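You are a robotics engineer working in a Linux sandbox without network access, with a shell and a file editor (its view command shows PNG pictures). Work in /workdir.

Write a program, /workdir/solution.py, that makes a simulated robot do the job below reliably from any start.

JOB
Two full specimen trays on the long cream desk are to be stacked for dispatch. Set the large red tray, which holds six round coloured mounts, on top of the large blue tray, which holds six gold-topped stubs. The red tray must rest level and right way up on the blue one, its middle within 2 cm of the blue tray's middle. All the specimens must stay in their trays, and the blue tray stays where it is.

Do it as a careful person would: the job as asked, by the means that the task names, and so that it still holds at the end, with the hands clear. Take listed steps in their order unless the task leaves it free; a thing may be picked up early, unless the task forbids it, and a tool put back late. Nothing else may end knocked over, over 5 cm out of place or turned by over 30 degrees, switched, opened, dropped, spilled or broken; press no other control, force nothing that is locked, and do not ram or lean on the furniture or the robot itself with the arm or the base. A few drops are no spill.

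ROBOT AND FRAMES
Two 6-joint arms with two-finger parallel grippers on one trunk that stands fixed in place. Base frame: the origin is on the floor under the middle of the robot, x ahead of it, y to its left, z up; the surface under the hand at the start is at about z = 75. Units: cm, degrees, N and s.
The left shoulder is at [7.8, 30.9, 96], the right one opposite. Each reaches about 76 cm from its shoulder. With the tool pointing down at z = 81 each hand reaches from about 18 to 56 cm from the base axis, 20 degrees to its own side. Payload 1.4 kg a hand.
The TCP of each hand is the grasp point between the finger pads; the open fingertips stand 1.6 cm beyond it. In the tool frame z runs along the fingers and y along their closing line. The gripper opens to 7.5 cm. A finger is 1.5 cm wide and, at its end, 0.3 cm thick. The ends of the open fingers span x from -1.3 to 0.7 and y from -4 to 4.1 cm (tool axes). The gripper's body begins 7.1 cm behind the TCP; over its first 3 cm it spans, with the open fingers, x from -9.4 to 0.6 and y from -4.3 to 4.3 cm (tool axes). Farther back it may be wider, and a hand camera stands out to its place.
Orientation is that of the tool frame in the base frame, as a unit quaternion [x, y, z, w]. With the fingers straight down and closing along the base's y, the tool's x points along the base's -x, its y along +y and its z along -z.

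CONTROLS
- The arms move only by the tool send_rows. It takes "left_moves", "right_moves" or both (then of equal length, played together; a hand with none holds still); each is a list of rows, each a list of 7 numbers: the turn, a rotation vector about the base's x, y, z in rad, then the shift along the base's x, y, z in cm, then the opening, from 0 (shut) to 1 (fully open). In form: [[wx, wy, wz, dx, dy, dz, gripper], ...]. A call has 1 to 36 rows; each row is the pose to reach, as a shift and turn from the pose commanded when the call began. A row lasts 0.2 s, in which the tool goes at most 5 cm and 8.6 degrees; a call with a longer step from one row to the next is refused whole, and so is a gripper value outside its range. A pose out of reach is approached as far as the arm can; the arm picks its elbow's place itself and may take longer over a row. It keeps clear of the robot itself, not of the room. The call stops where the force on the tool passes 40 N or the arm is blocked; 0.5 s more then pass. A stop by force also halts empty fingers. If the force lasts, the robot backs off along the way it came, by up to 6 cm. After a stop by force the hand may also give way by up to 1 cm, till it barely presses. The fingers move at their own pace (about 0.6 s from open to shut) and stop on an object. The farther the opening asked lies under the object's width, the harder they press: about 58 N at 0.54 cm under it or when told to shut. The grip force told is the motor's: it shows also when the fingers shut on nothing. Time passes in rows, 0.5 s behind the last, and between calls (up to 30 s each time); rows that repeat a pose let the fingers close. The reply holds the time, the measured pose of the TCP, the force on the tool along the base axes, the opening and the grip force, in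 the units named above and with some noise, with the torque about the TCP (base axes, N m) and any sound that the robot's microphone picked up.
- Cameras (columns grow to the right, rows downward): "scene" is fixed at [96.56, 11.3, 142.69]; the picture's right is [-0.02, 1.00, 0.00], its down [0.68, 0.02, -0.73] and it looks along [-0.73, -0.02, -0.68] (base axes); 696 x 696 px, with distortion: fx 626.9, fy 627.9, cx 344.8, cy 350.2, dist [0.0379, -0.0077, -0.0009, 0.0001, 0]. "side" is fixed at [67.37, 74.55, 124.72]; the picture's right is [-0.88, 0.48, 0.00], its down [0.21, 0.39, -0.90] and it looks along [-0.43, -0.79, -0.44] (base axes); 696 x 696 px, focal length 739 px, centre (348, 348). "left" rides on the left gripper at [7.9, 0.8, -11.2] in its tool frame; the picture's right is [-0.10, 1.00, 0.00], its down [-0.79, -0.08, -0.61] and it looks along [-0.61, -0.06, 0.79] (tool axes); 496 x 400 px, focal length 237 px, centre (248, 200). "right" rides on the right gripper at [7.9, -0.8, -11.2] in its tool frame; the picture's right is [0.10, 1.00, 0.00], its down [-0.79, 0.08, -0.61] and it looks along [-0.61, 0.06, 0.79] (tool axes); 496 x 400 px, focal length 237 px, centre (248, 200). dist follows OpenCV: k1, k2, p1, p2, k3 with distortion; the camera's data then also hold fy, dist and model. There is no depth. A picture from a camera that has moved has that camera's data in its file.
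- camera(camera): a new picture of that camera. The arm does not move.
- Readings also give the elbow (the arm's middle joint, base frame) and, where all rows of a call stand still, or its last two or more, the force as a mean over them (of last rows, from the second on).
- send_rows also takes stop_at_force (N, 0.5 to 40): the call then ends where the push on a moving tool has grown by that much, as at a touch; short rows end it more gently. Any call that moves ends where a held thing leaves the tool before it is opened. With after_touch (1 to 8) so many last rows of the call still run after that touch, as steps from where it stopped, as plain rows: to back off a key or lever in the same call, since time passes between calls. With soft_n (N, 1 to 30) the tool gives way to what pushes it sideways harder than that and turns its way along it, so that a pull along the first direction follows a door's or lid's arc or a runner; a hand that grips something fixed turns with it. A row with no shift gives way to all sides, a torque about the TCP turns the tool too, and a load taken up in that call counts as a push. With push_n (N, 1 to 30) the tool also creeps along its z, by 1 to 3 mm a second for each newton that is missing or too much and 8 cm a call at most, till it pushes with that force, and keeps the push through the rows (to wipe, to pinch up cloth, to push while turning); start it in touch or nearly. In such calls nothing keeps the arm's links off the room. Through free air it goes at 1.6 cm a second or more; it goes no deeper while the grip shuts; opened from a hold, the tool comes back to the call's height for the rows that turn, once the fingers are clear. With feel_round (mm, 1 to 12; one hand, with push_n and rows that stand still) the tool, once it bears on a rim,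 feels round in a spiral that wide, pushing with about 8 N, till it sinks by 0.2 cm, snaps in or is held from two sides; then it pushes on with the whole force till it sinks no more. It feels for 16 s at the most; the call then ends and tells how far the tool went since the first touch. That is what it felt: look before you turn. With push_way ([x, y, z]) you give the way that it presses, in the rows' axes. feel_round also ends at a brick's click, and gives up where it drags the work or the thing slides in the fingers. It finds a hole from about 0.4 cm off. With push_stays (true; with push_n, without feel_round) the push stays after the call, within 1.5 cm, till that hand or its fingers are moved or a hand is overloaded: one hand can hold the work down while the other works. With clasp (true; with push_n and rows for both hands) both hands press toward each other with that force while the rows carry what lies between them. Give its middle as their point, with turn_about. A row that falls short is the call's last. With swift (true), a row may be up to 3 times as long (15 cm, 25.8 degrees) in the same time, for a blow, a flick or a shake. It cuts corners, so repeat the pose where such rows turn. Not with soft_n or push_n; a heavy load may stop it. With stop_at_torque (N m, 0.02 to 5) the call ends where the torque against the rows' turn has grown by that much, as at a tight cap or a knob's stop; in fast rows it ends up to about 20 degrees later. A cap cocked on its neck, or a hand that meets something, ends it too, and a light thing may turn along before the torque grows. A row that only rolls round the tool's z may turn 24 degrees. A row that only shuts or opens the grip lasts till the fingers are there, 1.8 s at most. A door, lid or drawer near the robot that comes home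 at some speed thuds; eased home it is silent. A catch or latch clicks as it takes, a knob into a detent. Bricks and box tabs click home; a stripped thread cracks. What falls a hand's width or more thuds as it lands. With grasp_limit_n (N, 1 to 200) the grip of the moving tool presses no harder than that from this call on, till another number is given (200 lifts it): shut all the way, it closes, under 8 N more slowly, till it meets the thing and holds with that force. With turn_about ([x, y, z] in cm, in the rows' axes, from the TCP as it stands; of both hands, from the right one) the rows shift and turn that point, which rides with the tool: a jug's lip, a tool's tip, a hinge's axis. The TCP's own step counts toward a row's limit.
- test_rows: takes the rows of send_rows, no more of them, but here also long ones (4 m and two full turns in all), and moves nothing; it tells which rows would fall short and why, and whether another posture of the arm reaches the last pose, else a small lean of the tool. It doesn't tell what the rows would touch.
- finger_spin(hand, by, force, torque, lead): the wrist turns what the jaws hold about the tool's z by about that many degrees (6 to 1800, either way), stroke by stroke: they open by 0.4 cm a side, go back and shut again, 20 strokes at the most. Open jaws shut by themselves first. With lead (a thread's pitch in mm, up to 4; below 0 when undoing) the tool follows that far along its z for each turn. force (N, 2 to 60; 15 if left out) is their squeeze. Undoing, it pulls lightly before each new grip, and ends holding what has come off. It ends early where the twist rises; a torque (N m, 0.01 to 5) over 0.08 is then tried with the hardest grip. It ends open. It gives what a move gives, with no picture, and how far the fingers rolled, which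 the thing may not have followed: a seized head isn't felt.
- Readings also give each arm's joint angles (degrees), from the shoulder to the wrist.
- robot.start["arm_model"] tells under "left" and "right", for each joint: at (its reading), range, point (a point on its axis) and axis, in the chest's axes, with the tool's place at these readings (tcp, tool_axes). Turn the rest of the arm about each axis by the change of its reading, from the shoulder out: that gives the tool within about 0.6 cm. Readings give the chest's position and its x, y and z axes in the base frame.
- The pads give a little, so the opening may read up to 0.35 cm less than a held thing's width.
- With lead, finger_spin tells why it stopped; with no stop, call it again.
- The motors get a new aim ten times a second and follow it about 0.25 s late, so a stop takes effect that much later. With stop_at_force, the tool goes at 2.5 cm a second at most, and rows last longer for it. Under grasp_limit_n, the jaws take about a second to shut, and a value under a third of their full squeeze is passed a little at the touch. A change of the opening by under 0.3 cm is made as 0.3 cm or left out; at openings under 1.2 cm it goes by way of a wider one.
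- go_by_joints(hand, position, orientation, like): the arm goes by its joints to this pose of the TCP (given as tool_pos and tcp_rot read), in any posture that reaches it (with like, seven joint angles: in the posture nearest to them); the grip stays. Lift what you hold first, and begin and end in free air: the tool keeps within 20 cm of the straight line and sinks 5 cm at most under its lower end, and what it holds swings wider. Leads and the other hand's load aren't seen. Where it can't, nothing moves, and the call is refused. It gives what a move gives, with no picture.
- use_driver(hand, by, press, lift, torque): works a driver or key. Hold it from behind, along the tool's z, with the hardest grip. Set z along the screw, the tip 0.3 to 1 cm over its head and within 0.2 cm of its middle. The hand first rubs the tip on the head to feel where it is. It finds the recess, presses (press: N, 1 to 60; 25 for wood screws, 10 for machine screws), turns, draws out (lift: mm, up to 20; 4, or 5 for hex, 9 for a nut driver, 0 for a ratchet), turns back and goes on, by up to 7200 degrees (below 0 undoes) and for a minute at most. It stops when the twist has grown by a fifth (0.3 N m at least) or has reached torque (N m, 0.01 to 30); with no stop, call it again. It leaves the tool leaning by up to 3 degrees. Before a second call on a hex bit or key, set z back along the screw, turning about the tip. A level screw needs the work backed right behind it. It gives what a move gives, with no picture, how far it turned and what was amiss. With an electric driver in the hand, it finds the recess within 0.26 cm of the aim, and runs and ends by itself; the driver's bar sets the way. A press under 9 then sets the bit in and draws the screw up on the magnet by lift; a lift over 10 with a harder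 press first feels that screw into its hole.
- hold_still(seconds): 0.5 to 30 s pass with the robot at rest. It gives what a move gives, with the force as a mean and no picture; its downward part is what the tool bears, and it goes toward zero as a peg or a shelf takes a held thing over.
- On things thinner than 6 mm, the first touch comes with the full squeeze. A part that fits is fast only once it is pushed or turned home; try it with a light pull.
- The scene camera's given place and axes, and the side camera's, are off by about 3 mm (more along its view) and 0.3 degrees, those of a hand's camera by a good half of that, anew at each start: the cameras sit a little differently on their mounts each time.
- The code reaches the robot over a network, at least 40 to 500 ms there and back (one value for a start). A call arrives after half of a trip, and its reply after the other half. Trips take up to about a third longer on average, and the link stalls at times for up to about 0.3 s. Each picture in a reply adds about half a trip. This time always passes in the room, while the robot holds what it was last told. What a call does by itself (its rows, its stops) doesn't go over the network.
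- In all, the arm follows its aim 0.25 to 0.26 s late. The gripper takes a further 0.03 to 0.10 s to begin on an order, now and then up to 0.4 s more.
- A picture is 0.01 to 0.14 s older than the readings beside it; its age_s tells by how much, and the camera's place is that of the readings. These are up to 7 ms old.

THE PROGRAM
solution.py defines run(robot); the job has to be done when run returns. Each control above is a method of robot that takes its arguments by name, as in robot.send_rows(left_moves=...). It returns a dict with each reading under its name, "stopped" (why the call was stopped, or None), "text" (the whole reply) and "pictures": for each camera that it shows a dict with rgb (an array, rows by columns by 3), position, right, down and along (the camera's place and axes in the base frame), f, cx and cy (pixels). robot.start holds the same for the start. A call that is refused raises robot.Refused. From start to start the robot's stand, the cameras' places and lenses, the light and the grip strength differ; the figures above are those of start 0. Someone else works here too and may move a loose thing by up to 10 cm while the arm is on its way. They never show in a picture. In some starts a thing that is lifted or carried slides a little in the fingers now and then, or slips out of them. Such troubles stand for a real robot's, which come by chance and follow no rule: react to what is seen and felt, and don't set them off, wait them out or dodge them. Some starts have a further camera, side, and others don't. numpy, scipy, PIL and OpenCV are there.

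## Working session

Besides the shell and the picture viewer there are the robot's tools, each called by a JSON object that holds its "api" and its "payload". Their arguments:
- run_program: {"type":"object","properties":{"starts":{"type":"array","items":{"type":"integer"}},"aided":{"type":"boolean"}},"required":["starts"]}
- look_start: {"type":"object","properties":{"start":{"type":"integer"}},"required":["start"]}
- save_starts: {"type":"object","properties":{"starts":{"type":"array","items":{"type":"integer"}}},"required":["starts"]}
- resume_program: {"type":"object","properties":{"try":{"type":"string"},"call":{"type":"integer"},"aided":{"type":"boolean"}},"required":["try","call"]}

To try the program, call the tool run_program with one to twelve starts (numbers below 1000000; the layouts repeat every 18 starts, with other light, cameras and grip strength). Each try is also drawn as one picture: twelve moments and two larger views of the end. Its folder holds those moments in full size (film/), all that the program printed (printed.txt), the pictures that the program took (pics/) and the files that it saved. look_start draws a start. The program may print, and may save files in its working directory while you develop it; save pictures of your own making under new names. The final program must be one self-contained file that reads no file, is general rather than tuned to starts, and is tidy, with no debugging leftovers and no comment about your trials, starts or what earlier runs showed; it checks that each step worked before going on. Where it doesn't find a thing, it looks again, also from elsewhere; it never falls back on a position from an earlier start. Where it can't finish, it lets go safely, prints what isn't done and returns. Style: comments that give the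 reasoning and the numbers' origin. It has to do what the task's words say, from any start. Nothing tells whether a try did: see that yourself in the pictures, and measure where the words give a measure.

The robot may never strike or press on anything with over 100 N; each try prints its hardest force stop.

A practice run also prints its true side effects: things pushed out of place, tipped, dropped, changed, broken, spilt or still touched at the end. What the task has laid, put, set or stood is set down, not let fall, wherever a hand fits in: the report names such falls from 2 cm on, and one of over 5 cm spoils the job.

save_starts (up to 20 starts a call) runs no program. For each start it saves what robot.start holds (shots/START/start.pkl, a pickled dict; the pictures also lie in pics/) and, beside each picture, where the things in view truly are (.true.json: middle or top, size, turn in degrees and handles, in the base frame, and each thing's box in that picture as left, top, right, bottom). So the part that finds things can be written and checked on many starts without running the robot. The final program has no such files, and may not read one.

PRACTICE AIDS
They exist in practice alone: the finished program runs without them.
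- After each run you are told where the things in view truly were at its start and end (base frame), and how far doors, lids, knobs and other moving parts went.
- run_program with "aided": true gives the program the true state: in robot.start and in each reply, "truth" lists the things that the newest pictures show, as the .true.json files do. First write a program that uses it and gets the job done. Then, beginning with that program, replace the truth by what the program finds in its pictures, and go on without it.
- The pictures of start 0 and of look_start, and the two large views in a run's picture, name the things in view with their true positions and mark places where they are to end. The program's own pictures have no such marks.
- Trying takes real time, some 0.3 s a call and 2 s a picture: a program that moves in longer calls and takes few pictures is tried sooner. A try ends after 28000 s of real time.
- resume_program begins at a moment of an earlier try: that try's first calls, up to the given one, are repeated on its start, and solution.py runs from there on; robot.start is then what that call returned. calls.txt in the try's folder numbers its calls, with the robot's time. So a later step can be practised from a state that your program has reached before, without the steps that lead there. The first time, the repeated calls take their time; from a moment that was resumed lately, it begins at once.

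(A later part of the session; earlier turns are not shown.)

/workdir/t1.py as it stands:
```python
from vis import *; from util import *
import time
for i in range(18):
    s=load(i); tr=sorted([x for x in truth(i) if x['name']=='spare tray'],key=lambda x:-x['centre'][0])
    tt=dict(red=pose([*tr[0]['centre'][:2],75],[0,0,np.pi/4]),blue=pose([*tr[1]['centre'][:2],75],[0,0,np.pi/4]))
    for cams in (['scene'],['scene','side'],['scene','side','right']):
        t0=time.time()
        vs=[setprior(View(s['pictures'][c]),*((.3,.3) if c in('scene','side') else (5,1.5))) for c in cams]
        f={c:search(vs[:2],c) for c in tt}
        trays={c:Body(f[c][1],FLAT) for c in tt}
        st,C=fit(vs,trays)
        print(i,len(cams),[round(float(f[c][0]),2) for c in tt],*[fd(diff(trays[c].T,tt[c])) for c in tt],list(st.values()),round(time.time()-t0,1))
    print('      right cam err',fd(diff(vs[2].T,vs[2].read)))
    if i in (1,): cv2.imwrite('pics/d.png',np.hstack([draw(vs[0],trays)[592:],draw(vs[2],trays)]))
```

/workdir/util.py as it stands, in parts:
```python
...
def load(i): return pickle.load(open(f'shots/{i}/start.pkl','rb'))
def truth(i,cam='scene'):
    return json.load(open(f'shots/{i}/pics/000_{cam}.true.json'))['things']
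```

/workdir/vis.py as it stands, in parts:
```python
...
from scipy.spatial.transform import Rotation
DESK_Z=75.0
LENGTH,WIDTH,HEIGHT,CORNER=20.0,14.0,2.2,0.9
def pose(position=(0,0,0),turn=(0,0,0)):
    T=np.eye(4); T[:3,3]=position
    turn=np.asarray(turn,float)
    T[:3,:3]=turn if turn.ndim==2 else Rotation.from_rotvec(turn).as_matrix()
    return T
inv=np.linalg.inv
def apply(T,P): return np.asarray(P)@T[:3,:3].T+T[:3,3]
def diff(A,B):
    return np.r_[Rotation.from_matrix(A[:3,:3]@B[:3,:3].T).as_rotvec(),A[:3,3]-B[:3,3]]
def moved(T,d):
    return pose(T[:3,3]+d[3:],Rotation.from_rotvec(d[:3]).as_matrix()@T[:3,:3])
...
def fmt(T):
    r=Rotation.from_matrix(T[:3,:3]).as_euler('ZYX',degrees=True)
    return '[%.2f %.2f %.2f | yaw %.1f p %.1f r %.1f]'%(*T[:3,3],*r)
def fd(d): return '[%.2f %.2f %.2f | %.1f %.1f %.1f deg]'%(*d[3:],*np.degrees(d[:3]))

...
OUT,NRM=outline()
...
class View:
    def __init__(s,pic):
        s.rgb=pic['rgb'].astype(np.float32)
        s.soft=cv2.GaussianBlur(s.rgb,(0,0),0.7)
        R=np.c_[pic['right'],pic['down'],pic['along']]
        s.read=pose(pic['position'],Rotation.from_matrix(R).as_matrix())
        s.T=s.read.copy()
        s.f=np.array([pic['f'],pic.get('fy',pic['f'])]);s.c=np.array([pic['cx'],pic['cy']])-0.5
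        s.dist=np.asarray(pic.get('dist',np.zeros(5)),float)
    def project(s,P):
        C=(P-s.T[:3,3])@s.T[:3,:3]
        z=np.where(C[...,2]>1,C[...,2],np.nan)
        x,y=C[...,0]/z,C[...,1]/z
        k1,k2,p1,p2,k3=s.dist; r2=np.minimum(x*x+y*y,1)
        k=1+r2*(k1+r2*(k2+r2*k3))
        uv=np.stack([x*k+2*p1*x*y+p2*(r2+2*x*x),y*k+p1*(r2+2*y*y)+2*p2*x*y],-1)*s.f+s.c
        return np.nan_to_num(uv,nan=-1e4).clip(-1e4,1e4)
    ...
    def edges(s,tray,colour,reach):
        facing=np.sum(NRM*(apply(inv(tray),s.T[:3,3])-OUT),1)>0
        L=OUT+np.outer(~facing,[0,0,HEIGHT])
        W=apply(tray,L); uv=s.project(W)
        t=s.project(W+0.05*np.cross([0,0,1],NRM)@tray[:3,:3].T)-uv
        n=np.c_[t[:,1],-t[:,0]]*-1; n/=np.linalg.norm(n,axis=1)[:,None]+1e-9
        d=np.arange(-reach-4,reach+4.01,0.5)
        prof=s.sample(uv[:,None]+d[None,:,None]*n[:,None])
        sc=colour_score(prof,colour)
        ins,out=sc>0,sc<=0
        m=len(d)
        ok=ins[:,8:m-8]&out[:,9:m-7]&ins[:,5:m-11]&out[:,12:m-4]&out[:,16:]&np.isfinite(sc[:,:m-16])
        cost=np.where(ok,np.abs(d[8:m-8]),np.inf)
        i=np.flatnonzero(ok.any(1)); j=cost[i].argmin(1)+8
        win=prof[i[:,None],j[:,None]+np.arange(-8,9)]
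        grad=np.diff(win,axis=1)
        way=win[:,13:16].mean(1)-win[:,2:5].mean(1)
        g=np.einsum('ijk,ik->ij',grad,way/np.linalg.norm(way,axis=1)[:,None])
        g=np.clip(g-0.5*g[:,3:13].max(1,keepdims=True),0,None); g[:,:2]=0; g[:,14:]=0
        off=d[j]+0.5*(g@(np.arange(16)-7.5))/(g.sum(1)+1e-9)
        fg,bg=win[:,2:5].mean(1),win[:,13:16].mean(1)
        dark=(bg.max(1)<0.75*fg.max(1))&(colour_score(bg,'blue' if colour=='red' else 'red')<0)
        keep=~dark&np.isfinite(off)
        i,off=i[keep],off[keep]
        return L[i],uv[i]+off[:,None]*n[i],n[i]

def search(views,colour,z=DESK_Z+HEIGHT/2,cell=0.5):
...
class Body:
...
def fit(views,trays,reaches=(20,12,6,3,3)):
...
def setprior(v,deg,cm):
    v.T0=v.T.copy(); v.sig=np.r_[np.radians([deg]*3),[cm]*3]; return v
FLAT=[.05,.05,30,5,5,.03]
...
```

View /workdir/pics/d.png

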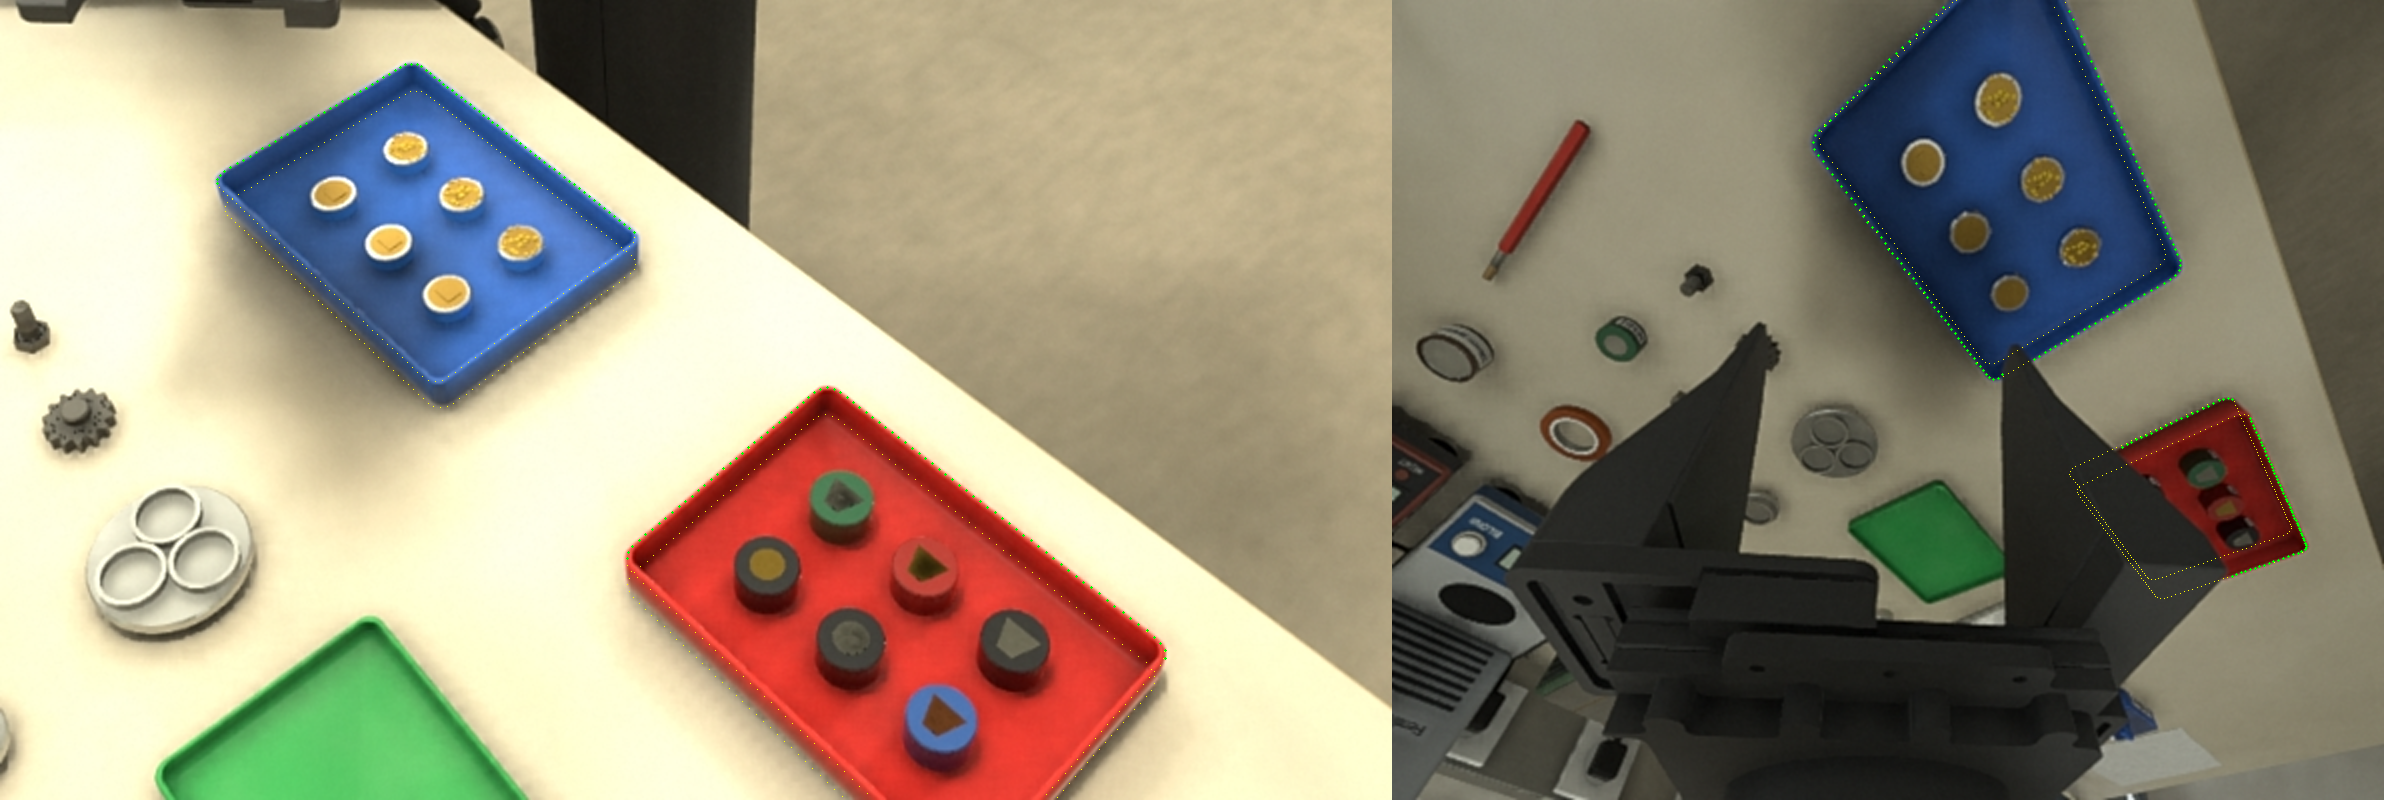

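```bash
cd /workdir; cat > t2.py <<'E'
import vis
from vis import *; from util import *
from scipy.optimize import least_squares
import scipy.sparse as sp
obs=[];views=[]
for i in range(18):
    s=load(i); tr=sorted([x for x in truth(i) if x['name']=='spare tray'],key=lambda x:-x['centre'][0])
    tt=dict(red=pose([*tr[0]['centre'][:2],75],[0,0,np.pi/4]),blue=pose([*tr[1]['centre'][:2],75],[0,0,np.pi/4]))
    for c in ['scene','side','right']:
        sg=(.3,.3) if c in('scene','side') else (5,1.5)
        v=setprior(View(s['pictures'][c]),*sg)
        if c=='right':
            vs=[setprior(View(s['pictures'][k]),.3,.3) for k in ('scene','side')]
        trays={k:Body(tt[k],[.001]*6) for k in tt}
        st,_=fit([v],trays,(30,20,12,6,3,3) if c=='right' else (12,6,3,3))
        if sum(x[0] for x in st.values())<120: print('skip',i,c,st); continue
        views.append(v)
        for k in tt:
            L,e,n=v.edges(tt[k],k,3)
            idx=np.argmin(np.linalg.norm(L[:,None,:2]-OUT[None,:,:2],axis=2),1)
            obs.append((len(views)-1,k,tt[k],idx,L[:,2]>1,e,n))
def model(g,idx,top):
    a,b,r,h,ab,bb,rb,hb=g[:8]
    P=OUT[idx];N=NRM[idx]
    core=(P-CORNER*N)/[LENGTH/2-CORNER,WIDTH/2-CORNER,1]
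    return np.where(top[:,None],core*[a-r,b-r,1]+r*N+[0,0,h],core*[ab-rb,bb-rb,1]+rb*N+[0,0,hb])
base=[v.T.copy() for v in views]
def res(x,split=False):
    g=x[:10];out=[]
    for k,v in enumerate(views): v.T=moved(base[k],x[10+6*k:16+6*k])
    for k,c,T,idx,top,e,n in obs:
        out.append((np.sum((views[k].project(apply(T,model(g,idx,top)))-e)*n,1)+g[8+(c=='blue')])*0.5)
    if split: return out
    for v in views: out.append(diff(v.T,v.T0)/v.sig*.5)
    return np.concatenate(out)
x0=np.r_[10,7,.9,2.2,10,7,.9,0,0,0,np.zeros(6*len(views))]
rows=[]
for k,c,T,idx,top,e,n in obs:
    m=np.zeros((len(idx),len(x0)),bool);m[:,:10]=1;m[:,10+6*k:16+6*k]=1;rows.append(m)
for k in range(len(views)):
    m=np.zeros((6,len(x0)),bool);m[:,10+6*k:16+6*k]=1;rows.append(m)
r=least_squares(res,x0,jac_sparsity=sp.csr_matrix(np.vstack(rows)),loss='soft_l1',f_scale=.3,x_scale='jac',max_nfev=40)
print(np.round(r.x[:10],3))
o=res(r.x,True)
for top in (1,0):
    a=np.concatenate([2*x[ob[4]==top] for x,ob in zip(o,obs)]);print(top,len(a),np.median(np.abs(a))*1.48)
D=np.array([diff(v.T,v.T0) for v in views if v.sig[3]<1]);print(np.degrees(D[:,:3]).std(0),D[:,3:].std(0),D[:,3:].mean(0))
for v in views:
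    if v.sig[3]>1: print(fd(diff(v.T,v.T0)))
E
time python3 t2.py
```

```text
[ 9.995  6.986  0.941  2.153  9.887  6.892  0.795  0.085 -0.373 -0.426]
1 9304 0.15320513186231105
0 3042 0.21330513563398404
[0.16672381 0.15016005 0.19477834] [0.16932031 0.25834445 0.22955825] [ 0.06899972 -0.00441954 -0.00329574]
[-0.92 0.70 -0.48 | 0.5 -4.1 -2.7 deg]
[0.94 -0.32 0.53 | -2.7 3.6 1.4 deg]
[-0.59 0.37 -1.03 | 1.1 -4.2 0.7 deg]
[0.32 0.25 0.13 | -0.0 1.2 -2.2 deg]
[0.77 -0.81 0.95 | -1.4 4.7 -1.4 deg]
[0.20 -0.38 -0.36 | -1.1 -0.1 1.7 deg]
[-0.66 0.16 -0.31 | 0.5 -2.2 -0.6 deg]
[0.39 0.31 0.30 | -1.5 1.8 -3.3 deg]
[0.22 -0.63 0.34 | -0.8 0.4 2.8 deg]
[-0.32 0.13 -0.05 | -2.3 -1.4 1.6 deg]
[0.61 -0.77 0.45 | 0.4 2.7 1.6 deg]
[0.50 -0.32 0.26 | -0.6 1.4 0.0 deg]
[-0.45 -0.27 -0.39 | 2.1 -1.8 1.0 deg]
[0.79 -1.38 0.11 | 0.4 2.4 3.6 deg]
[-0.02 0.30 0.00 | -0.1 -0.6 -1.1 deg]
[0.09 -0.06 -0.15 | -1.8 -0.2 2.0 deg]
[0.15 0.30 -0.12 | 1.1 0.5 -4.5 deg]
[-0.14 0.41 0.39 | -0.5 1.2 -4.6 deg]
real	0m6.486s
user	0m8.078s
sys	0m0.591s
```

```bash
cd /workdir; python3 - <<'E'
s=open('vis.py').read()
s=s.replace("s.soft=cv2.GaussianBlur(s.rgb,(0,0),0.7)","s.soft=255*cv2.GaussianBlur((s.rgb/255)**GAMMA,(0,0),0.7)**(1/GAMMA)")
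s=s.replace("grad=np.diff(win,axis=1)","grad=np.diff(win**GAMMA,axis=1)")
s=s.replace("DESK_Z=75.0","import os\nGAMMA=float(os.environ.get('G',2.2))\nDESK_Z=75.0")
open('vis.py','w').write(s)
E
for g in 1.5 2.2; do G=$g python3 t2.py | head -4; done
```

```text
[ 9.997  6.989  0.904  2.14   9.887  6.894  0.794  0.089 -0.197 -0.255]
1 9322 0.14689444947135472
0 3079 0.21069979203210046
[0.16839014 0.15004258 0.19053134] [0.17253914 0.25786182 0.22542617] [ 0.07611026 -0.0009258  -0.00397619]
[ 9.996  6.989  0.885  2.142  9.888  6.894  0.8    0.097 -0.049 -0.087]
1 9311 0.1430291949738182
0 3144 0.21558659868582455
[0.14366762 0.15262551 0.18923794] [0.15629785 0.21214201 0.24347099] [ 0.0736931   0.00939085 -0.00874814]
```

```bash
cd /workdir; python3 - <<'E'
s=open('vis.py').read()
s=s.replace("L=OUT+np.outer(~facing,[0,0,HEIGHT])","L=np.where(facing[:,None],OUT-0.11*NRM+[0,0,0.1],OUT+[0,0,2.15])")
s=s.replace("import os\nGAMMA=float(os.environ.get('G',2.2))\n","GAMMA=2.2\n")
open('vis.py','w').write(s)
E
python3 t1.py | grep -E '^[0-9]+ [12] ' | cut -c1-110
cat > probe1.py <<'E'

import pickle
def tool(r,side): return pose(r[side+'_tool_pos'],Rotation.from_quat(r[side+'_tcp_rot']).as_matrix())
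def run(robot):
    S={'r':robot.start}; log=[]
    def send(side,d,op,speed=12,hold=2,**kw):
        n=int(np.clip(np.ceil(1.57*max(np.linalg.norm(d[3:])/(speed*.2),np.degrees(np.linalg.norm(d[:3]))/5)),2,36-hold))
        rows=[[*(d*(1-np.cos(np.pi*min(k,n)/n))/2).tolist(),op] for k in range(1,n+1+hold)]
        r0=S['r']; r=S['r']=robot.send_rows(**{side+'_moves':rows},**kw); log.append(r)
        print('send',side,fd(d),'got',fd(diff(tool(r,side),tool(r0,side))),r['stopped'],r[side+'_contact_force'],r[side+'_moment'],r[side+'_opening'],r[side+'_grasp_force'],r[side+'_joint angles'],list(r.get('pictures',{})))
        return r
    fixed=[setprior(View(robot.start['pictures'][c]),.3,.3) for c in ('scene','side')]
    trays={c:Body(search(fixed,c)[1],FLAT) for c in ('red','blue')}
    fit(fixed,trays)
    red,blue=trays['red'].T,trays['blue'].T
    print(fmt(red),fmt(blue))
    R=np.diag([-1,1,-1.])@Rotation.from_rotvec([0,np.radians(-20),0]).as_matrix()
    grip=pose([0,6.85,2.4],R)
    W=pose(blue[:3,3]+[0,-22,21],Rotation.from_rotvec([0,0,np.radians(60)]).as_matrix()@np.diag([-1,1,-1.]))
    r=send('right',diff(W,tool(S['r'],'right')),1,speed=20)
    print(r['text']); print(r.keys())
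    est=tool(r,'left'); err=np.zeros(6)
    def look(cams=('left',),held=False):
        nonlocal err
        out={}
        for c in cams:
            p=robot.camera(camera=c); log.append(p); out[c]=p
        p=out['left']
        v=View(p['pictures']['left']); t=tool(S['r'],'left'); mount=inv(t)@v.read
        v.T=moved(t,err)@mount; setprior(v,5,1.5)
        st,C=fit([v],{'red':Body(red,[.001]*6)},(30,20,12,6,3,3))
        true=v.T@inv(mount); err=diff(true,t)
        print('  look',st,'mount',fmt(mount),'err',fd(err),'vs grip',fd(diff(inv(red)@true,grip)),'sd',fd(np.sqrt(np.diag(C))[:6]))
        return p
    for k,h in enumerate((13,7,3.5,3.5,3.5)):
        send('left',diff(pose([0,0,h])@red@grip,moved(tool(S['r'],'left'),err)),1 if k==0 else .35,speed=20 if k==0 else 8)
        p=look()
        if k==0: print(p['text'],p.keys())
    for d in ([.2,0,0],[.2,0,0],[.2,0,0],[-.2,0,0],[-.2,0,0],[-.2,0,0],[0,.2,0],[0,.2,0],[0,.2,0],[0,-.2,0],[0,-.2,0],[0,-.2,0],[0,0,.2],[0,0,.2],[0,0,.2],[0,0,-.2],[0,0,-.2],[0,0,-.2]):
        send('left',np.r_[0,0,0,d],.35)
    look(('left','scene','side','right'))
    pickle.dump(log,open('log.pkl','wb'))
E
cat vis.py probe1.py > solution.py
```

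```text
0 1 [1.02, 0.91] [-0.40 -0.52 -0.00 | -0.0 -0.0 0.4 deg] [-0.24 -0.72 -0.00 | -0.0 0.0 0.5 deg] [(126, 130, 0.
0 2 [0.93, 0.83] [-0.06 -0.52 -0.01 | 0.0 -0.0 0.1 deg] [-0.06 -0.63 0.00 | -0.0 0.0 0.1 deg] [(127, 130, 0.29
1 1 [0.97, 0.93] [-0.69 0.01 0.00 | 0.0 0.0 0.1 deg] [-0.85 -0.28 -0.00 | -0.0 -0.0 0.1 deg] [(113, 116, 0.19,
1 2 [0.89, 0.77] [-0.18 -0.12 -0.00 | -0.0 -0.0 0.1 deg] [-0.16 -0.39 -0.00 | 0.0 -0.0 0.2 deg] [(113, 116, 0.
2 1 [1.0, 0.89] [-0.86 0.02 -0.00 | -0.0 -0.0 0.2 deg] [-0.99 -0.18 -0.00 | -0.0 0.0 0.3 deg] [(120, 125, 0.25
2 2 [0.95, 0.88] [-0.63 0.37 -0.01 | 0.0 -0.0 0.2 deg] [-0.72 0.24 0.01 | 0.0 -0.0 0.3 deg] [(119, 125, 0.23, 
3 1 [1.01, 0.97] [-0.11 -0.15 0.01 | -0.0 -0.0 0.0 deg] [-0.22 -0.20 -0.00 | -0.0 -0.0 0.0 deg] [(161, 161, 0.
3 2 [0.92, 0.94] [0.05 0.17 -0.00 | 0.0 -0.0 -0.1 deg] [0.05 0.22 0.01 | -0.0 -0.0 -0.1 deg] [(161, 161, 0.31,
4 1 [1.01, 0.94] [0.17 0.08 0.00 | -0.0 -0.0 -0.3 deg] [-0.02 0.15 -0.00 | -0.0 -0.0 -0.4 deg] [(161, 162, 0.2
4 2 [0.83, 0.83] [-0.34 -0.40 0.00 | -0.0 0.0 -0.1 deg] [-0.45 -0.48 -0.00 | -0.0 0.0 -0.1 deg] [(162, 162, 0.
5 1 [1.02, 0.87] [-0.50 0.05 -0.00 | -0.0 0.0 0.0 deg] [-0.72 -0.10 0.00 | 0.0 -0.0 -0.0 deg] [(124, 130, 0.3,
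5 2 [0.87, 0.79] [-0.54 0.07 -0.01 | 0.0 0.0 -0.0 deg] [-0.76 -0.04 0.00 | 0.0 -0.0 -0.0 deg] [(125, 130, 0.3,
6 1 [1.0, 0.95] [-0.40 -0.02 -0.00 | -0.0 -0.0 0.1 deg] [-0.47 -0.14 -0.00 | 0.0 0.0 0.1 deg] [(131, 133, 0.16
6 2 [0.82, 0.79] [-0.18 -0.15 0.00 | -0.0 0.0 -0.1 deg] [-0.33 -0.22 -0.01 | -0.0 0.0 -0.1 deg] [(131, 133, 0.
7 1 [0.99, 0.9] [-0.61 0.39 -0.00 | 0.0 0.0 -0.2 deg] [-0.81 0.26 -0.00 | -0.0 0.0 -0.1 deg] [(123, 129, 0.23,
7 2 [0.9, 0.81] [-0.45 -0.03 -0.01 | -0.0 -0.0 0.0 deg] [-0.50 -0.26 0.01 | 0.0 -0.0 0.2 deg] [(123, 129, 0.23
8 1 [1.02, 0.87] [-0.46 0.26 -0.00 | 0.0 -0.0 -0.3 deg] [-0.78 0.33 0.00 | -0.0 0.0 -0.2 deg] [(133, 133, 0.19
8 2 [1.0, 0.87] [-0.19 0.02 0.00 | -0.0 -0.0 -0.1 deg] [-0.48 0.01 -0.00 | -0.0 0.0 -0.1 deg] [(133, 133, 0.19
9 1 [0.99, 0.95] [-0.16 -0.29 0.01 | -0.0 0.0 -0.1 deg] [-0.47 -0.22 -0.00 | -0.0 -0.0 -0.1 deg] [(162, 162, 0
9 2 [0.96, 0.89] [-0.39 -0.12 -0.00 | 0.0 0.0 0.2 deg] [-0.51 -0.19 0.00 | -0.0 -0.0 0.2 deg] [(162, 162, 0.27
10 1 [0.89, 0.92] [0.01 0.09 0.00 | -0.0 0.0 -0.0 deg] [-0.01 0.05 -0.00 | 0.0 -0.0 -0.1 deg] [(162, 162, 0.16
10 2 [0.89, 0.89] [-0.31 0.06 -0.00 | 0.0 0.0 -0.0 deg] [-0.36 -0.08 0.00 | -0.0 0.0 -0.0 deg] [(162, 162, 0.2
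11 1 [1.02, 0.87] [-0.55 0.36 0.00 | 0.0 -0.0 0.3 deg] [-0.51 0.25 0.00 | -0.0 -0.0 0.4 deg] [(162, 162, 0.14,
11 2 [0.9, 0.73] [0.19 -0.06 -0.00 | -0.0 -0.0 0.2 deg] [0.24 -0.11 0.00 | 0.0 -0.0 0.2 deg] [(162, 162, 0.14,
12 1 [1.02, 0.91] [-0.58 0.10 -0.00 | -0.0 -0.0 0.2 deg] [-0.57 -0.12 0.00 | -0.0 0.0 0.2 deg] [(128, 135, 0.1
12 2 [0.93, 0.87] [-0.49 -0.02 0.00 | 0.0 -0.0 -0.1 deg] [-0.63 -0.13 -0.00 | -0.0 0.0 -0.1 deg] [(129, 136, 0
13 1 [1.02, 0.92] [-0.32 -0.16 0.00 | 0.0 0.0 -0.2 deg] [-0.53 -0.11 0.00 | 0.0 -0.0 -0.1 deg] [(128, 130, 0.1
13 2 [0.9, 0.81] [-0.49 -0.16 -0.00 | -0.0 0.0 -0.1 deg] [-0.71 -0.13 0.00 | 0.0 -0.0 -0.1 deg] [(128, 130, 0.
14 1 [1.02, 0.9] [-0.66 -0.14 0.00 | 0.0 -0.0 0.1 deg] [-0.75 -0.28 -0.00 | 0.0 -0.0 0.0 deg] [(139, 145, 0.27
14 2 [0.93, 0.82] [-0.35 -0.07 -0.00 | 0.0 -0.0 0.0 deg] [-0.40 -0.22 0.01 | 0.0 -0.0 -0.0 deg] [(138, 145, 0.
15 1 [0.97, 0.93] [-0.12 0.16 0.00 | 0.0 0.0 0.0 deg] [-0.23 0.20 -0.00 | -0.0 -0.0 -0.0 deg] [(114, 116, 0.17
15 2 [0.87, 0.8] [0.03 -0.24 -0.00 | 0.0 -0.0 0.1 deg] [-0.04 -0.28 0.00 | 0.0 0.0 0.1 deg] [(114, 116, 0.17, 
16 1 [1.04, 0.9] [0.35 1.01 0.00 | 0.0 -0.0 -0.4 deg] [0.21 1.12 -0.00 | -0.0 -0.0 -0.4 deg] [(162, 162, 0.17,
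16 2 [0.96, 0.88] [-0.47 0.64 -0.00 | 0.0 -0.0 -0.1 deg] [-0.49 0.65 -0.00 | -0.0 -0.0 -0.1 deg] [(162, 162, 0
17 1 [1.03, 0.91] [-0.23 -0.53 0.00 | 0.0 0.0 0.1 deg] [-0.37 -0.57 -0.00 | 0.0 -0.0 0.0 deg] [(126, 128, 0.12
17 2 [0.9, 0.88] [-0.12 -0.29 -0.00 | 0.0 0.0 0.1 deg] [-0.25 -0.27 0.00 | 0.0 -0.0 -0.0 deg] [(126, 128, 0.13
```

{"api": "run_program", "payload": {"starts": [0], "aided": true}}

```text
start 0: the program ran to its end; ended at 44 s after 33 calls; force stops 0; side effects: none; picture: runs/002_start0/film.png
truly, at the start (base frame, cm): spare tray middle [58.0, 5.7, 76.1], turned -135.0 degrees; spare tray middle [34.6, -17.7, 76.1], turned -135.0 degrees; silicon specimen stub middle [32.9, -23.0, 76.0], turned -135.0 degrees; pollen specimen stub middle [29.3, -19.4, 75.9], turned -135.0 degrees; silicon specimen stub middle [36.4, -19.4, 76.0], turned -135.0 degrees; pollen specimen stub middle [32.9, -15.9, 75.9], turned -135.0 degrees; silicon specimen stub middle [40.0, -15.9, 76.0], turned -135.0 degrees; pollen specimen stub middle [36.4, -12.4, 75.9], turned -135.0 degrees; magnetised broken bolt middle [42.1, -37.1, 76.4], turned -135.0 degrees; magnetised worn gear middle [47.4, -33.2, 75.7], turned -115.0 degrees; three-well stub holder middle [55.2, -26.9, 75.8], turned -135.0 degrees; polished steel mount middle [47.4, -43.1, 75.9], turned -135.0 degrees; paint brush middle [38.8, -47.5, 75.4], turned -131.0 degrees; impact test piece middle [53.0, -38.9, 75.5], turned -120.0 degrees; lab beaker middle [26.2, -55.9, 79.7], turned -135.0 degrees; polished brass mount middle [56.2, 0.4, 76.3], turned -135.0 degrees
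truly, at the end (base frame, cm): spare tray middle [58.0, 5.7, 76.1], turned -135.0 degrees; spare tray middle [34.6, -17.7, 76.1], turned -135.0 degrees; polished brass mount middle [56.2, 7.4, 76.3], turned -135.0 degrees; polished steel mount middle [59.8, 11.0, 76.3], turned -135.0 degrees; polished steel mount middle [52.7, 3.9, 76.3], turned -135.0 degrees; polished steel mount middle [59.8, 3.9, 76.3], turned -135.0 degrees; polished copper mount middle [63.3, 7.4, 76.3], turned -135.0 degrees; polished brass mount middle [56.2, 0.4, 76.3], turned -135.0 degrees; magnetised broken bolt middle [42.1, -37.1, 76.4], turned -135.0 degrees; paint brush middle [38.8, -47.5, 75.4], turned -131.0 degrees; polished steel mount middle [47.4, -43.1, 75.9], turned -135.0 degrees; lab beaker middle [26.2, -55.9, 79.7], turned -135.0 degrees; ethanol bottle cap middle [36.1, -64.3, 87.2], turned -135.0 degrees; magnetised worn gear middle [47.4, -33.2, 75.7], turned -115.0 degrees; silicon specimen stub middle [32.9, -23.0, 76.0], turned -135.0 degrees; impact test piece middle [53.0, -38.9, 75.5], turned -120.0 degrees
2.61 0.2 [23.2, 65.4, 0.0, 44.9, 67.0, 108.7, 70.6] []
send left [0.00 0.20 0.00 | 0.0 0.0 0.0 deg] got [-0.07 0.12 -0.03 | -0.1 -0.0 -0.0 deg] None [7.3, -4.4, -0.7] [-0.02, 0.08, 0.01] 2.61 0.1 [23.1, 65.0, 0.0, 45.9, 66.5, 108.7, 70.6] []
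send left [0.00 0.20 0.00 | 0.0 0.0 0.0 deg] got [-0.04 0.10 0.03 | 0.1 0.0 0.0 deg] None [6.5, -4.3, -0.9] [-0.03, 0.03, 0.03] 2.61 0.1 [23.0, 64.6, 0.0, 46.7, 66.1, 108.7, 70.6] []
send left [0.00 0.20 0.00 | 0.0 0.0 0.0 deg] got [0.06 0.07 -0.02 | -0.1 -0.3 0.1 deg] None [6.0, -2.8, -0.2] [-0.07, 0.04, 0.06] 2.61 0.1 [22.9, 64.4, 0.0, 47.0, 65.7, 108.7, 70.5] []
send left [0.00 -0.20 0.00 | 0.0 0.0 0.0 deg] got [0.00 0.00 0.02 | 0.0 0.0 0.0 deg] None [1.7, -1.7, -1.4] [-0.04, 0.01, 0.03] 2.61 0.0 [22.9, 64.4, 0.0, 47.0, 65.7, 108.7, 70.5] []
send left [0.00 -0.20 0.00 | 0.0 0.0 0.0 deg] got [0.12 -0.16 0.32 | -0.2 -0.2 -0.0 deg] None [-2.0, 0.4, -1.2] [-0.04, -0.04, 0.02] 2.61 0.0 [23.0, 64.4, 0.0, 46.3, 66.2, 108.7, 70.6] []
send left [0.00 -0.20 0.00 | 0.0 0.0 0.0 deg] got [-0.02 -0.06 0.01 | 0.0 0.0 -0.1 deg] None [-0.6, -0.2, -0.5] [-0.07, 0.01, -0.07] 2.61 0.0 [23.1, 64.4, 0.0, 46.3, 66.2, 108.7, 70.6] []
send left [0.00 0.00 0.20 | 0.0 0.0 0.0 deg] got [0.06 -0.02 0.28 | 0.0 -0.1 -0.0 deg] None [-3.7, 1.8, -0.4] [-0.08, 0.01, -0.03] 2.61 0.1 [23.1, 64.4, 0.0, 45.7, 66.7, 108.7, 70.6] []
send left [0.00 0.00 0.20 | 0.0 0.0 0.0 deg] got [0.06 -0.04 0.27 | -0.1 -0.1 -0.0 deg] None [-3.1, 2.5, -1.0] [-0.04, 0.01, -0.03] 2.61 0.1 [23.1, 64.3, 0.0, 45.1, 67.2, 108.7, 70.6] []
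send left [0.00 0.00 0.20 | 0.0 0.0 0.0 deg] got [0.03 -0.08 0.30 | -0.1 -0.0 -0.0 deg] None [-1.9, 0.8, -0.5] [-0.09, 0.03, -0.03] 2.61 0.0 [23.2, 64.3, 0.0, 44.5, 67.8, 108.7, 70.6] []
send left [0.00 0.00 -0.20 | 0.0 0.0 0.0 deg] got [-0.03 0.04 -0.16 | 0.1 0.0 0.0 deg] None [4.6, -2.5, -0.5] [-0.05, 0.05, -0.01] 2.61 0.0 [23.1, 64.3, 0.0, 44.8, 67.5, 108.7, 70.6] []
send left [0.00 0.00 -0.20 | 0.0 0.0 0.0 deg] got [-0.03 -0.03 -0.16 | 0.0 0.0 0.0 deg] None [5.2, -2.3, 0.2] [-0.03, 0.06, -0.05] 2.61 0.1 [23.2, 64.3, 0.0, 45.1, 67.2, 108.7, 70.6] []
send left [0.00 0.00 -0.20 | 0.0 0.0 0.0 deg] got [-0.03 0.02 -0.20 | 0.0 0.0 0.0 deg] None [2.2, -1.0, 0.5] [-0.06, 0.04, -0.01] 2.61 0.2 [23.2, 64.4, 0.0, 45.6, 66.8, 108.7, 70.6] []
  look {(0, 0): (70, 70, 0.11, -0.01)} mount [7.84 0.65 -11.12 | yaw 95.6 p 0.1 r -37.8] err [-0.29 -0.99 0.00 | -1.0 -2.3 -3.1 deg] vs grip [0.15 0.26 2.81 | 0.5 0.3 0.3 deg] sd [0.17 0.54 0.17 | 0.8 0.5 0.8 deg]
```

```bash
cd /workdir; ls runs/002_start0 runs/002_start0/pics; cut -c1-260 runs/002_start0/printed.txt | head -90; python3 -c "
import cv2,glob,numpy as np
f=sorted(glob.glob('runs/002_start0/pics/*_left.png'))
ims=[cv2.imread(x) for x in f]
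g=lambda c:cv2.imread(sorted(glob.glob('runs/002_start0/pics/*_%s.png'%c))[-1])
top=np.hstack([ims[1],ims[2],ims[-1],g('right')])
bot=np.hstack([g('scene'),g('side'),np.zeros((696,1984-1392,3),np.uint8)])
cv2.imwrite('pics/d.png',np.vstack([top,bot]))
"
```

```text
runs/002_start0:
calls.txt
film
film.png
log.pkl
pics
printed.txt
solution.py

runs/002_start0/pics:
000_left.json
000_left.png
000_right.json
000_right.png
000_scene.json
000_scene.png
000_side.json
000_side.png
004_left.json
004_left.png
007_left.json
007_left.png
009_left.json
009_left.png
011_left.json
011_left.png
014_left.json
014_left.png
037_left.json
037_left.png
038_scene.json
038_scene.png
039_side.json
039_side.png
040_right.json
040_right.png
[57.94 5.18 74.99 | yaw 45.1 p -0.0 r 0.0] [34.54 -18.33 75.00 | yaw 45.1 p 0.0 r -0.0]
send right [2.41 -17.88 -3.92 | 0.2 -0.8 60.0 deg] got [2.44 -17.67 -3.72 | 0.2 -0.7 59.7 deg] None [1.7, 0.4, 0.9] [-0.01, 0.04, -0.06] 7.5 0.1 [-11.6, 9.3, 0.0, 98.6, 72.1, 90.1, -71.3] []
time_s: 5.1
left_tool_pos: [28.11, 43.52, 96.95]
left_tcp_rot: [-0.004, 1.0, 0.007, 0.0]
left_contact_force: [0.7, -0.7, 0.9]
left_mean force: [0.21, 0.07, 0.02]
left_moment: [-0.01, 0.0, 0.03]
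left_opening: 7.5
left_grasp_force: 0.1
left_joint angles: [-26.7, 5.3, 0.0, 101.5, 72.9, 90.7, -26.2]
left_elbow: [9.99, 32.0, 122.3]
right_tool_pos: [34.57, -40.12, 96.2]
right_tcp_rot: [-0.498, 0.867, 0.0, -0.001]
right_contact_force: [1.7, 0.4, 0.9]
right_mean force: [0.82, 1.17, 1.1]
right_moment: [-0.01, 0.04, -0.06]
right_opening: 7.5
right_grasp_force: 0.1
right_joint angles: [-11.6, 9.3, 0.0, 98.6, 72.1, 90.1, -71.3]
right_elbow: [12.1, -31.29, 122.11]
right joints allow a turn about the tool's z of: [200.0, -40.0]
chest position: [0.0, -0.01, 96.0]
chest axes: [[1.0, 0.0, 0.0], [0.0, 1.0, 0.0], [0.0, 0.0, 1.0]]
dict_keys(['stopped', 'text', 'time_s', 'left_tool_pos', 'left_tcp_rot', 'left_contact_force', 'left_mean force', 'left_moment', 'left_opening', 'left_grasp_force', 'left_joint angles', 'left_elbow', 'right_tool_pos', 'right_tcp_rot', 'right_contact_force', 'r
send left [24.97 -33.50 -6.56 | 7.2 -19.2 44.1 deg] got [24.97 -33.48 -6.16 | 6.9 -19.4 44.2 deg] None [-6.2, 3.1, -1.1] [-0.05, 0.02, -0.02] 7.5 0.0 [24.5, 61.2, 0.0, 27.5, 83.7, 108.5, 68.5] []
  look {(0, 0): (98, 98, 0.13, -0.0)} mount [7.86 0.70 -11.12 | yaw 95.6 p 0.0 r -37.7] err [0.43 -1.09 -0.43 | -0.4 -2.0 -3.2 deg] vs grip [-0.46 -1.06 12.97 | -2.1 -1.2 -3.1 deg] sd [0.27 0.67 0.21 | 1.1 0.6 0.6 deg]
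taken dict_keys(['stopped', 'text', 'taken', 'truth', 'pictures'])
send left [-0.43 1.07 -5.97 | 0.6 2.3 3.1 deg] got [-0.58 0.88 -6.54 | 1.1 3.3 2.4 deg] None [-0.7, -0.4, -0.8] [0.0, 0.05, -0.07] 2.61 0.0 [23.8, 60.5, 0.0, 43.8, 72.1, 108.5, 70.3] []
  look {(0, 0): (85, 85, 0.11, -0.02)} mount [7.88 0.68 -11.12 | yaw 95.6 p -0.0 r -37.9] err [-0.35 -1.28 -0.02 | -0.9 -2.5 -3.3 deg] vs grip [-0.92 0.40 6.83 | 0.4 0.4 -0.8 deg] sd [0.19 0.64 0.20 | 1.0 0.5 0.8 deg]
send left [0.93 0.37 -3.33 | -0.0 -0.5 0.8 deg] got [1.13 0.23 -2.49 | -0.6 -1.5 1.0 deg] None [-4.6, 0.6, 0.2] [0.02, 0.07, -0.02] 2.61 0.0 [23.1, 62.2, 0.0, 46.2, 66.5, 108.5, 70.6] []
  look {(0, 0): (77, 77, 0.15, -0.03)} mount [7.85 0.66 -11.10 | yaw 95.6 p 0.0 r -37.8] err [-0.32 -1.18 0.09 | -0.9 -2.5 -3.3 deg] vs grip [0.13 -0.20 4.46 | -1.2 -0.1 0.1 deg] sd [0.17 0.55 0.17 | 0.9 0.5 0.8 deg]
send left [-0.23 0.05 -0.96 | 0.7 1.0 -0.1 deg] got [-0.29 0.15 -1.08 | 0.7 1.1 0.1 deg] None [-6.8, 2.7, 0.0] [-0.05, 0.02, -0.05] 2.61 0.1 [23.1, 63.4, 0.0, 46.2, 66.5, 108.7, 70.7] []
  look {(0, 0): (71, 71, 0.1, 0.0)} mount [7.87 0.65 -11.11 | yaw 95.6 p 0.1 r -37.8] err [-0.36 -1.17 0.06 | -0.9 -2.4 -3.2 deg] vs grip [0.01 0.15 3.34 | 0.0 0.1 0.4 deg] sd [0.17 0.58 0.17 | 0.9 0.5 0.9 deg]
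send left [0.10 -0.11 0.16 | 0.0 -0.1 -0.4 deg] got [0.03 -0.07 -0.03 | 0.0 0.0 -0.1 deg] None [-5.5, 1.6, 0.3] [-0.08, 0.03, -0.04] 2.61 0.0 [23.2, 63.6, 0.0, 46.0, 66.6, 108.7, 70.7] []
  look {(0, 0): (75, 75, 0.1, -0.02)} mount [7.87 0.69 -11.11 | yaw 95.6 p 0.0 r -37.8] err [-0.31 -1.14 0.05 | -1.0 -2.4 -3.1 deg] vs grip [0.04 0.07 3.31 | 0.0 0.1 0.4 deg] sd [0.16 0.47 0.16 | 0.7 0.4 0.7 deg]
send left [0.20 0.00 0.00 | 0.0 0.0 0.0 deg] got [0.25 -0.05 0.05 | -0.1 -0.3 0.1 deg] None [-6.8, 3.8, 0.6] [-0.04, 0.0, 0.01] 2.61 0.1 [23.1, 64.1, 0.0, 44.9, 66.8, 108.7, 70.7] []
send left [0.20 0.00 0.00 | 0.0 0.0 0.0 deg] got [0.26 -0.11 0.07 | -0.1 -0.2 0.1 deg] None [-6.6, 3.3, -0.3] [-0.07, -0.01, 0.02] 2.61 0.1 [23.1, 64.9, 0.0, 43.1, 67.6, 108.7, 70.7] []
send left [0.20 0.00 0.00 | 0.0 0.0 0.0 deg] got [0.18 -0.02 -0.02 | 0.0 0.0 0.0 deg] None [-6.9, 2.1, 0.0] [-0.05, -0.06, 0.07] 2.61 0.2 [23.1, 65.8, 0.0, 41.5, 68.4, 108.8, 70.7] []
send left [-0.20 0.00 0.00 | 0.0 0.0 0.0 deg] got [-0.19 0.05 -0.31 | 0.2 0.4 -0.1 deg] None [1.4, -1.6, 0.3] [-0.03, 0.01, 0.02] 2.61 0.1 [23.1, 65.8, 0.0, 42.2, 68.2, 108.7, 70.7] []
send left [-0.20 0.00 0.00 | 0.0 0.0 0.0 deg] got [-0.52 0.21 -0.69 | 0.4 1.1 -0.1 deg] None [4.4, -2.5, -0.4] [-0.01, 0.08, 0.0] 2.61 0.0 [23.1, 65.8, 0.0, 43.8, 67.6, 108.7, 70.7] []
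send left [-0.20 0.00 0.00 | 0.0 0.0 0.0 deg] got [-0.17 0.02 -0.21 | 0.1 0.1 0.0 deg] None [6.4, -3.1, -1.0] [-0.01, 0.1, -0.05] 2.61 0.2 [23.2, 65.4, 0.0, 44.9, 67.0, 108.7, 70.6] []
send left [0.00 0.20 0.00 | 0.0 0.0 0.0 deg] got [-0.07 0.12 -0.03 | -0.1 -0.0 -0.0 deg] None [7.3, -4.4, -0.7] [-0.02, 0.08, 0.01] 2.61 0.1 [23.1, 65.0, 0.0, 45.9, 66.5, 108.7, 70.6] []
send left [0.00 0.20 0.00 | 0.0 0.0 0.0 deg] got [-0.04 0.10 0.03 | 0.1 0.0 0.0 deg] None [6.5, -4.3, -0.9] [-0.03, 0.03, 0.03] 2.61 0.1 [23.0, 64.6, 0.0, 46.7, 66.1, 108.7, 70.6] []
send left [0.00 0.20 0.00 | 0.0 0.0 0.0 deg] got [0.06 0.07 -0.02 | -0.1 -0.3 0.1 deg] None [6.0, -2.8, -0.2] [-0.07, 0.04, 0.06] 2.61 0.1 [22.9, 64.4, 0.0, 47.0, 65.7, 108.7, 70.5] []
send left [0.00 -0.20 0.00 | 0.0 0.0 0.0 deg] got [0.00 0.00 0.02 | 0.0 0.0 0.0 deg] None [1.7, -1.7, -1.4] [-0.04, 0.01, 0.03] 2.61 0.0 [22.9, 64.4, 0.0, 47.0, 65.7, 108.7, 70.5] []
send left [0.00 -0.20 0.00 | 0.0 0.0 0.0 deg] got [0.12 -0.16 0.32 | -0.2 -0.2 -0.0 deg] None [-2.0, 0.4, -1.2] [-0.04, -0.04, 0.02] 2.61 0.0 [23.0, 64.4, 0.0, 46.3, 66.2, 108.7, 70.6] []
send left [0.00 -0.20 0.00 | 0.0 0.0 0.0 deg] got [-0.02 -0.06 0.01 | 0.0 0.0 -0.1 deg] None [-0.6, -0.2, -0.5] [-0.07, 0.01, -0.07] 2.61 0.0 [23.1, 64.4, 0.0, 46.3, 66.2, 108.7, 70.6] []
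send left [0.00 0.00 0.20 | 0.0 0.0 0.0 deg] got [0.06 -0.02 0.28 | 0.0 -0.1 -0.0 deg] None [-3.7, 1.8, -0.4] [-0.08, 0.01, -0.03] 2.61 0.1 [23.1, 64.4, 0.0, 45.7, 66.7, 108.7, 70.6] []
send left [0.00 0.00 0.20 | 0.0 0.0 0.0 deg] got [0.06 -0.04 0.27 | -0.1 -0.1 -0.0 deg] None [-3.1, 2.5, -1.0] [-0.04, 0.01, -0.03] 2.61 0.1 [23.1, 64.3, 0.0, 45.1, 67.2, 108.7, 70.6] []
send left [0.00 0.00 0.20 | 0.0 0.0 0.0 deg] got [0.03 -0.08 0.30 | -0.1 -0.0 -0.0 deg] None [-1.9, 0.8, -0.5] [-0.09, 0.03, -0.03] 2.61 0.0 [23.2, 64.3, 0.0, 44.5, 67.8, 108.7, 70.6] []
send left [0.00 0.00 -0.20 | 0.0 0.0 0.0 deg] got [-0.03 0.04 -0.16 | 0.1 0.0 0.0 deg] None [4.6, -2.5, -0.5] [-0.05, 0.05, -0.01] 2.61 0.0 [23.1, 64.3, 0.0, 44.8, 67.5, 108.7, 70.6] []
send left [0.00 0.00 -0.20 | 0.0 0.0 0.0 deg] got [-0.03 -0.03 -0.16 | 0.0 0.0 0.0 deg] None [5.2, -2.3, 0.2] [-0.03, 0.06, -0.05] 2.61 0.1 [23.2, 64.3, 0.0, 45.1, 67.2, 108.7, 70.6] []
send left [0.00 0.00 -0.20 | 0.0 0.0 0.0 deg] got [-0.03 0.02 -0.20 | 0.0 0.0 0.0 deg] None [2.2, -1.0, 0.5] [-0.06, 0.04, -0.01] 2.61 0.2 [23.2, 64.4, 0.0, 45.6, 66.8, 108.7, 70.6] []
  look {(0, 0): (70, 70, 0.11, -0.01)} mount [7.84 0.65 -11.12 | yaw 95.6 p 0.1 r -37.8] err [-0.29 -0.99 0.00 | -1.0 -2.3 -3.1 deg] vs grip [0.15 0.26 2.81 | 0.5 0.3 0.3 deg] sd [0.17 0.54 0.17 | 0.8 0.5 0.8 deg]
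```

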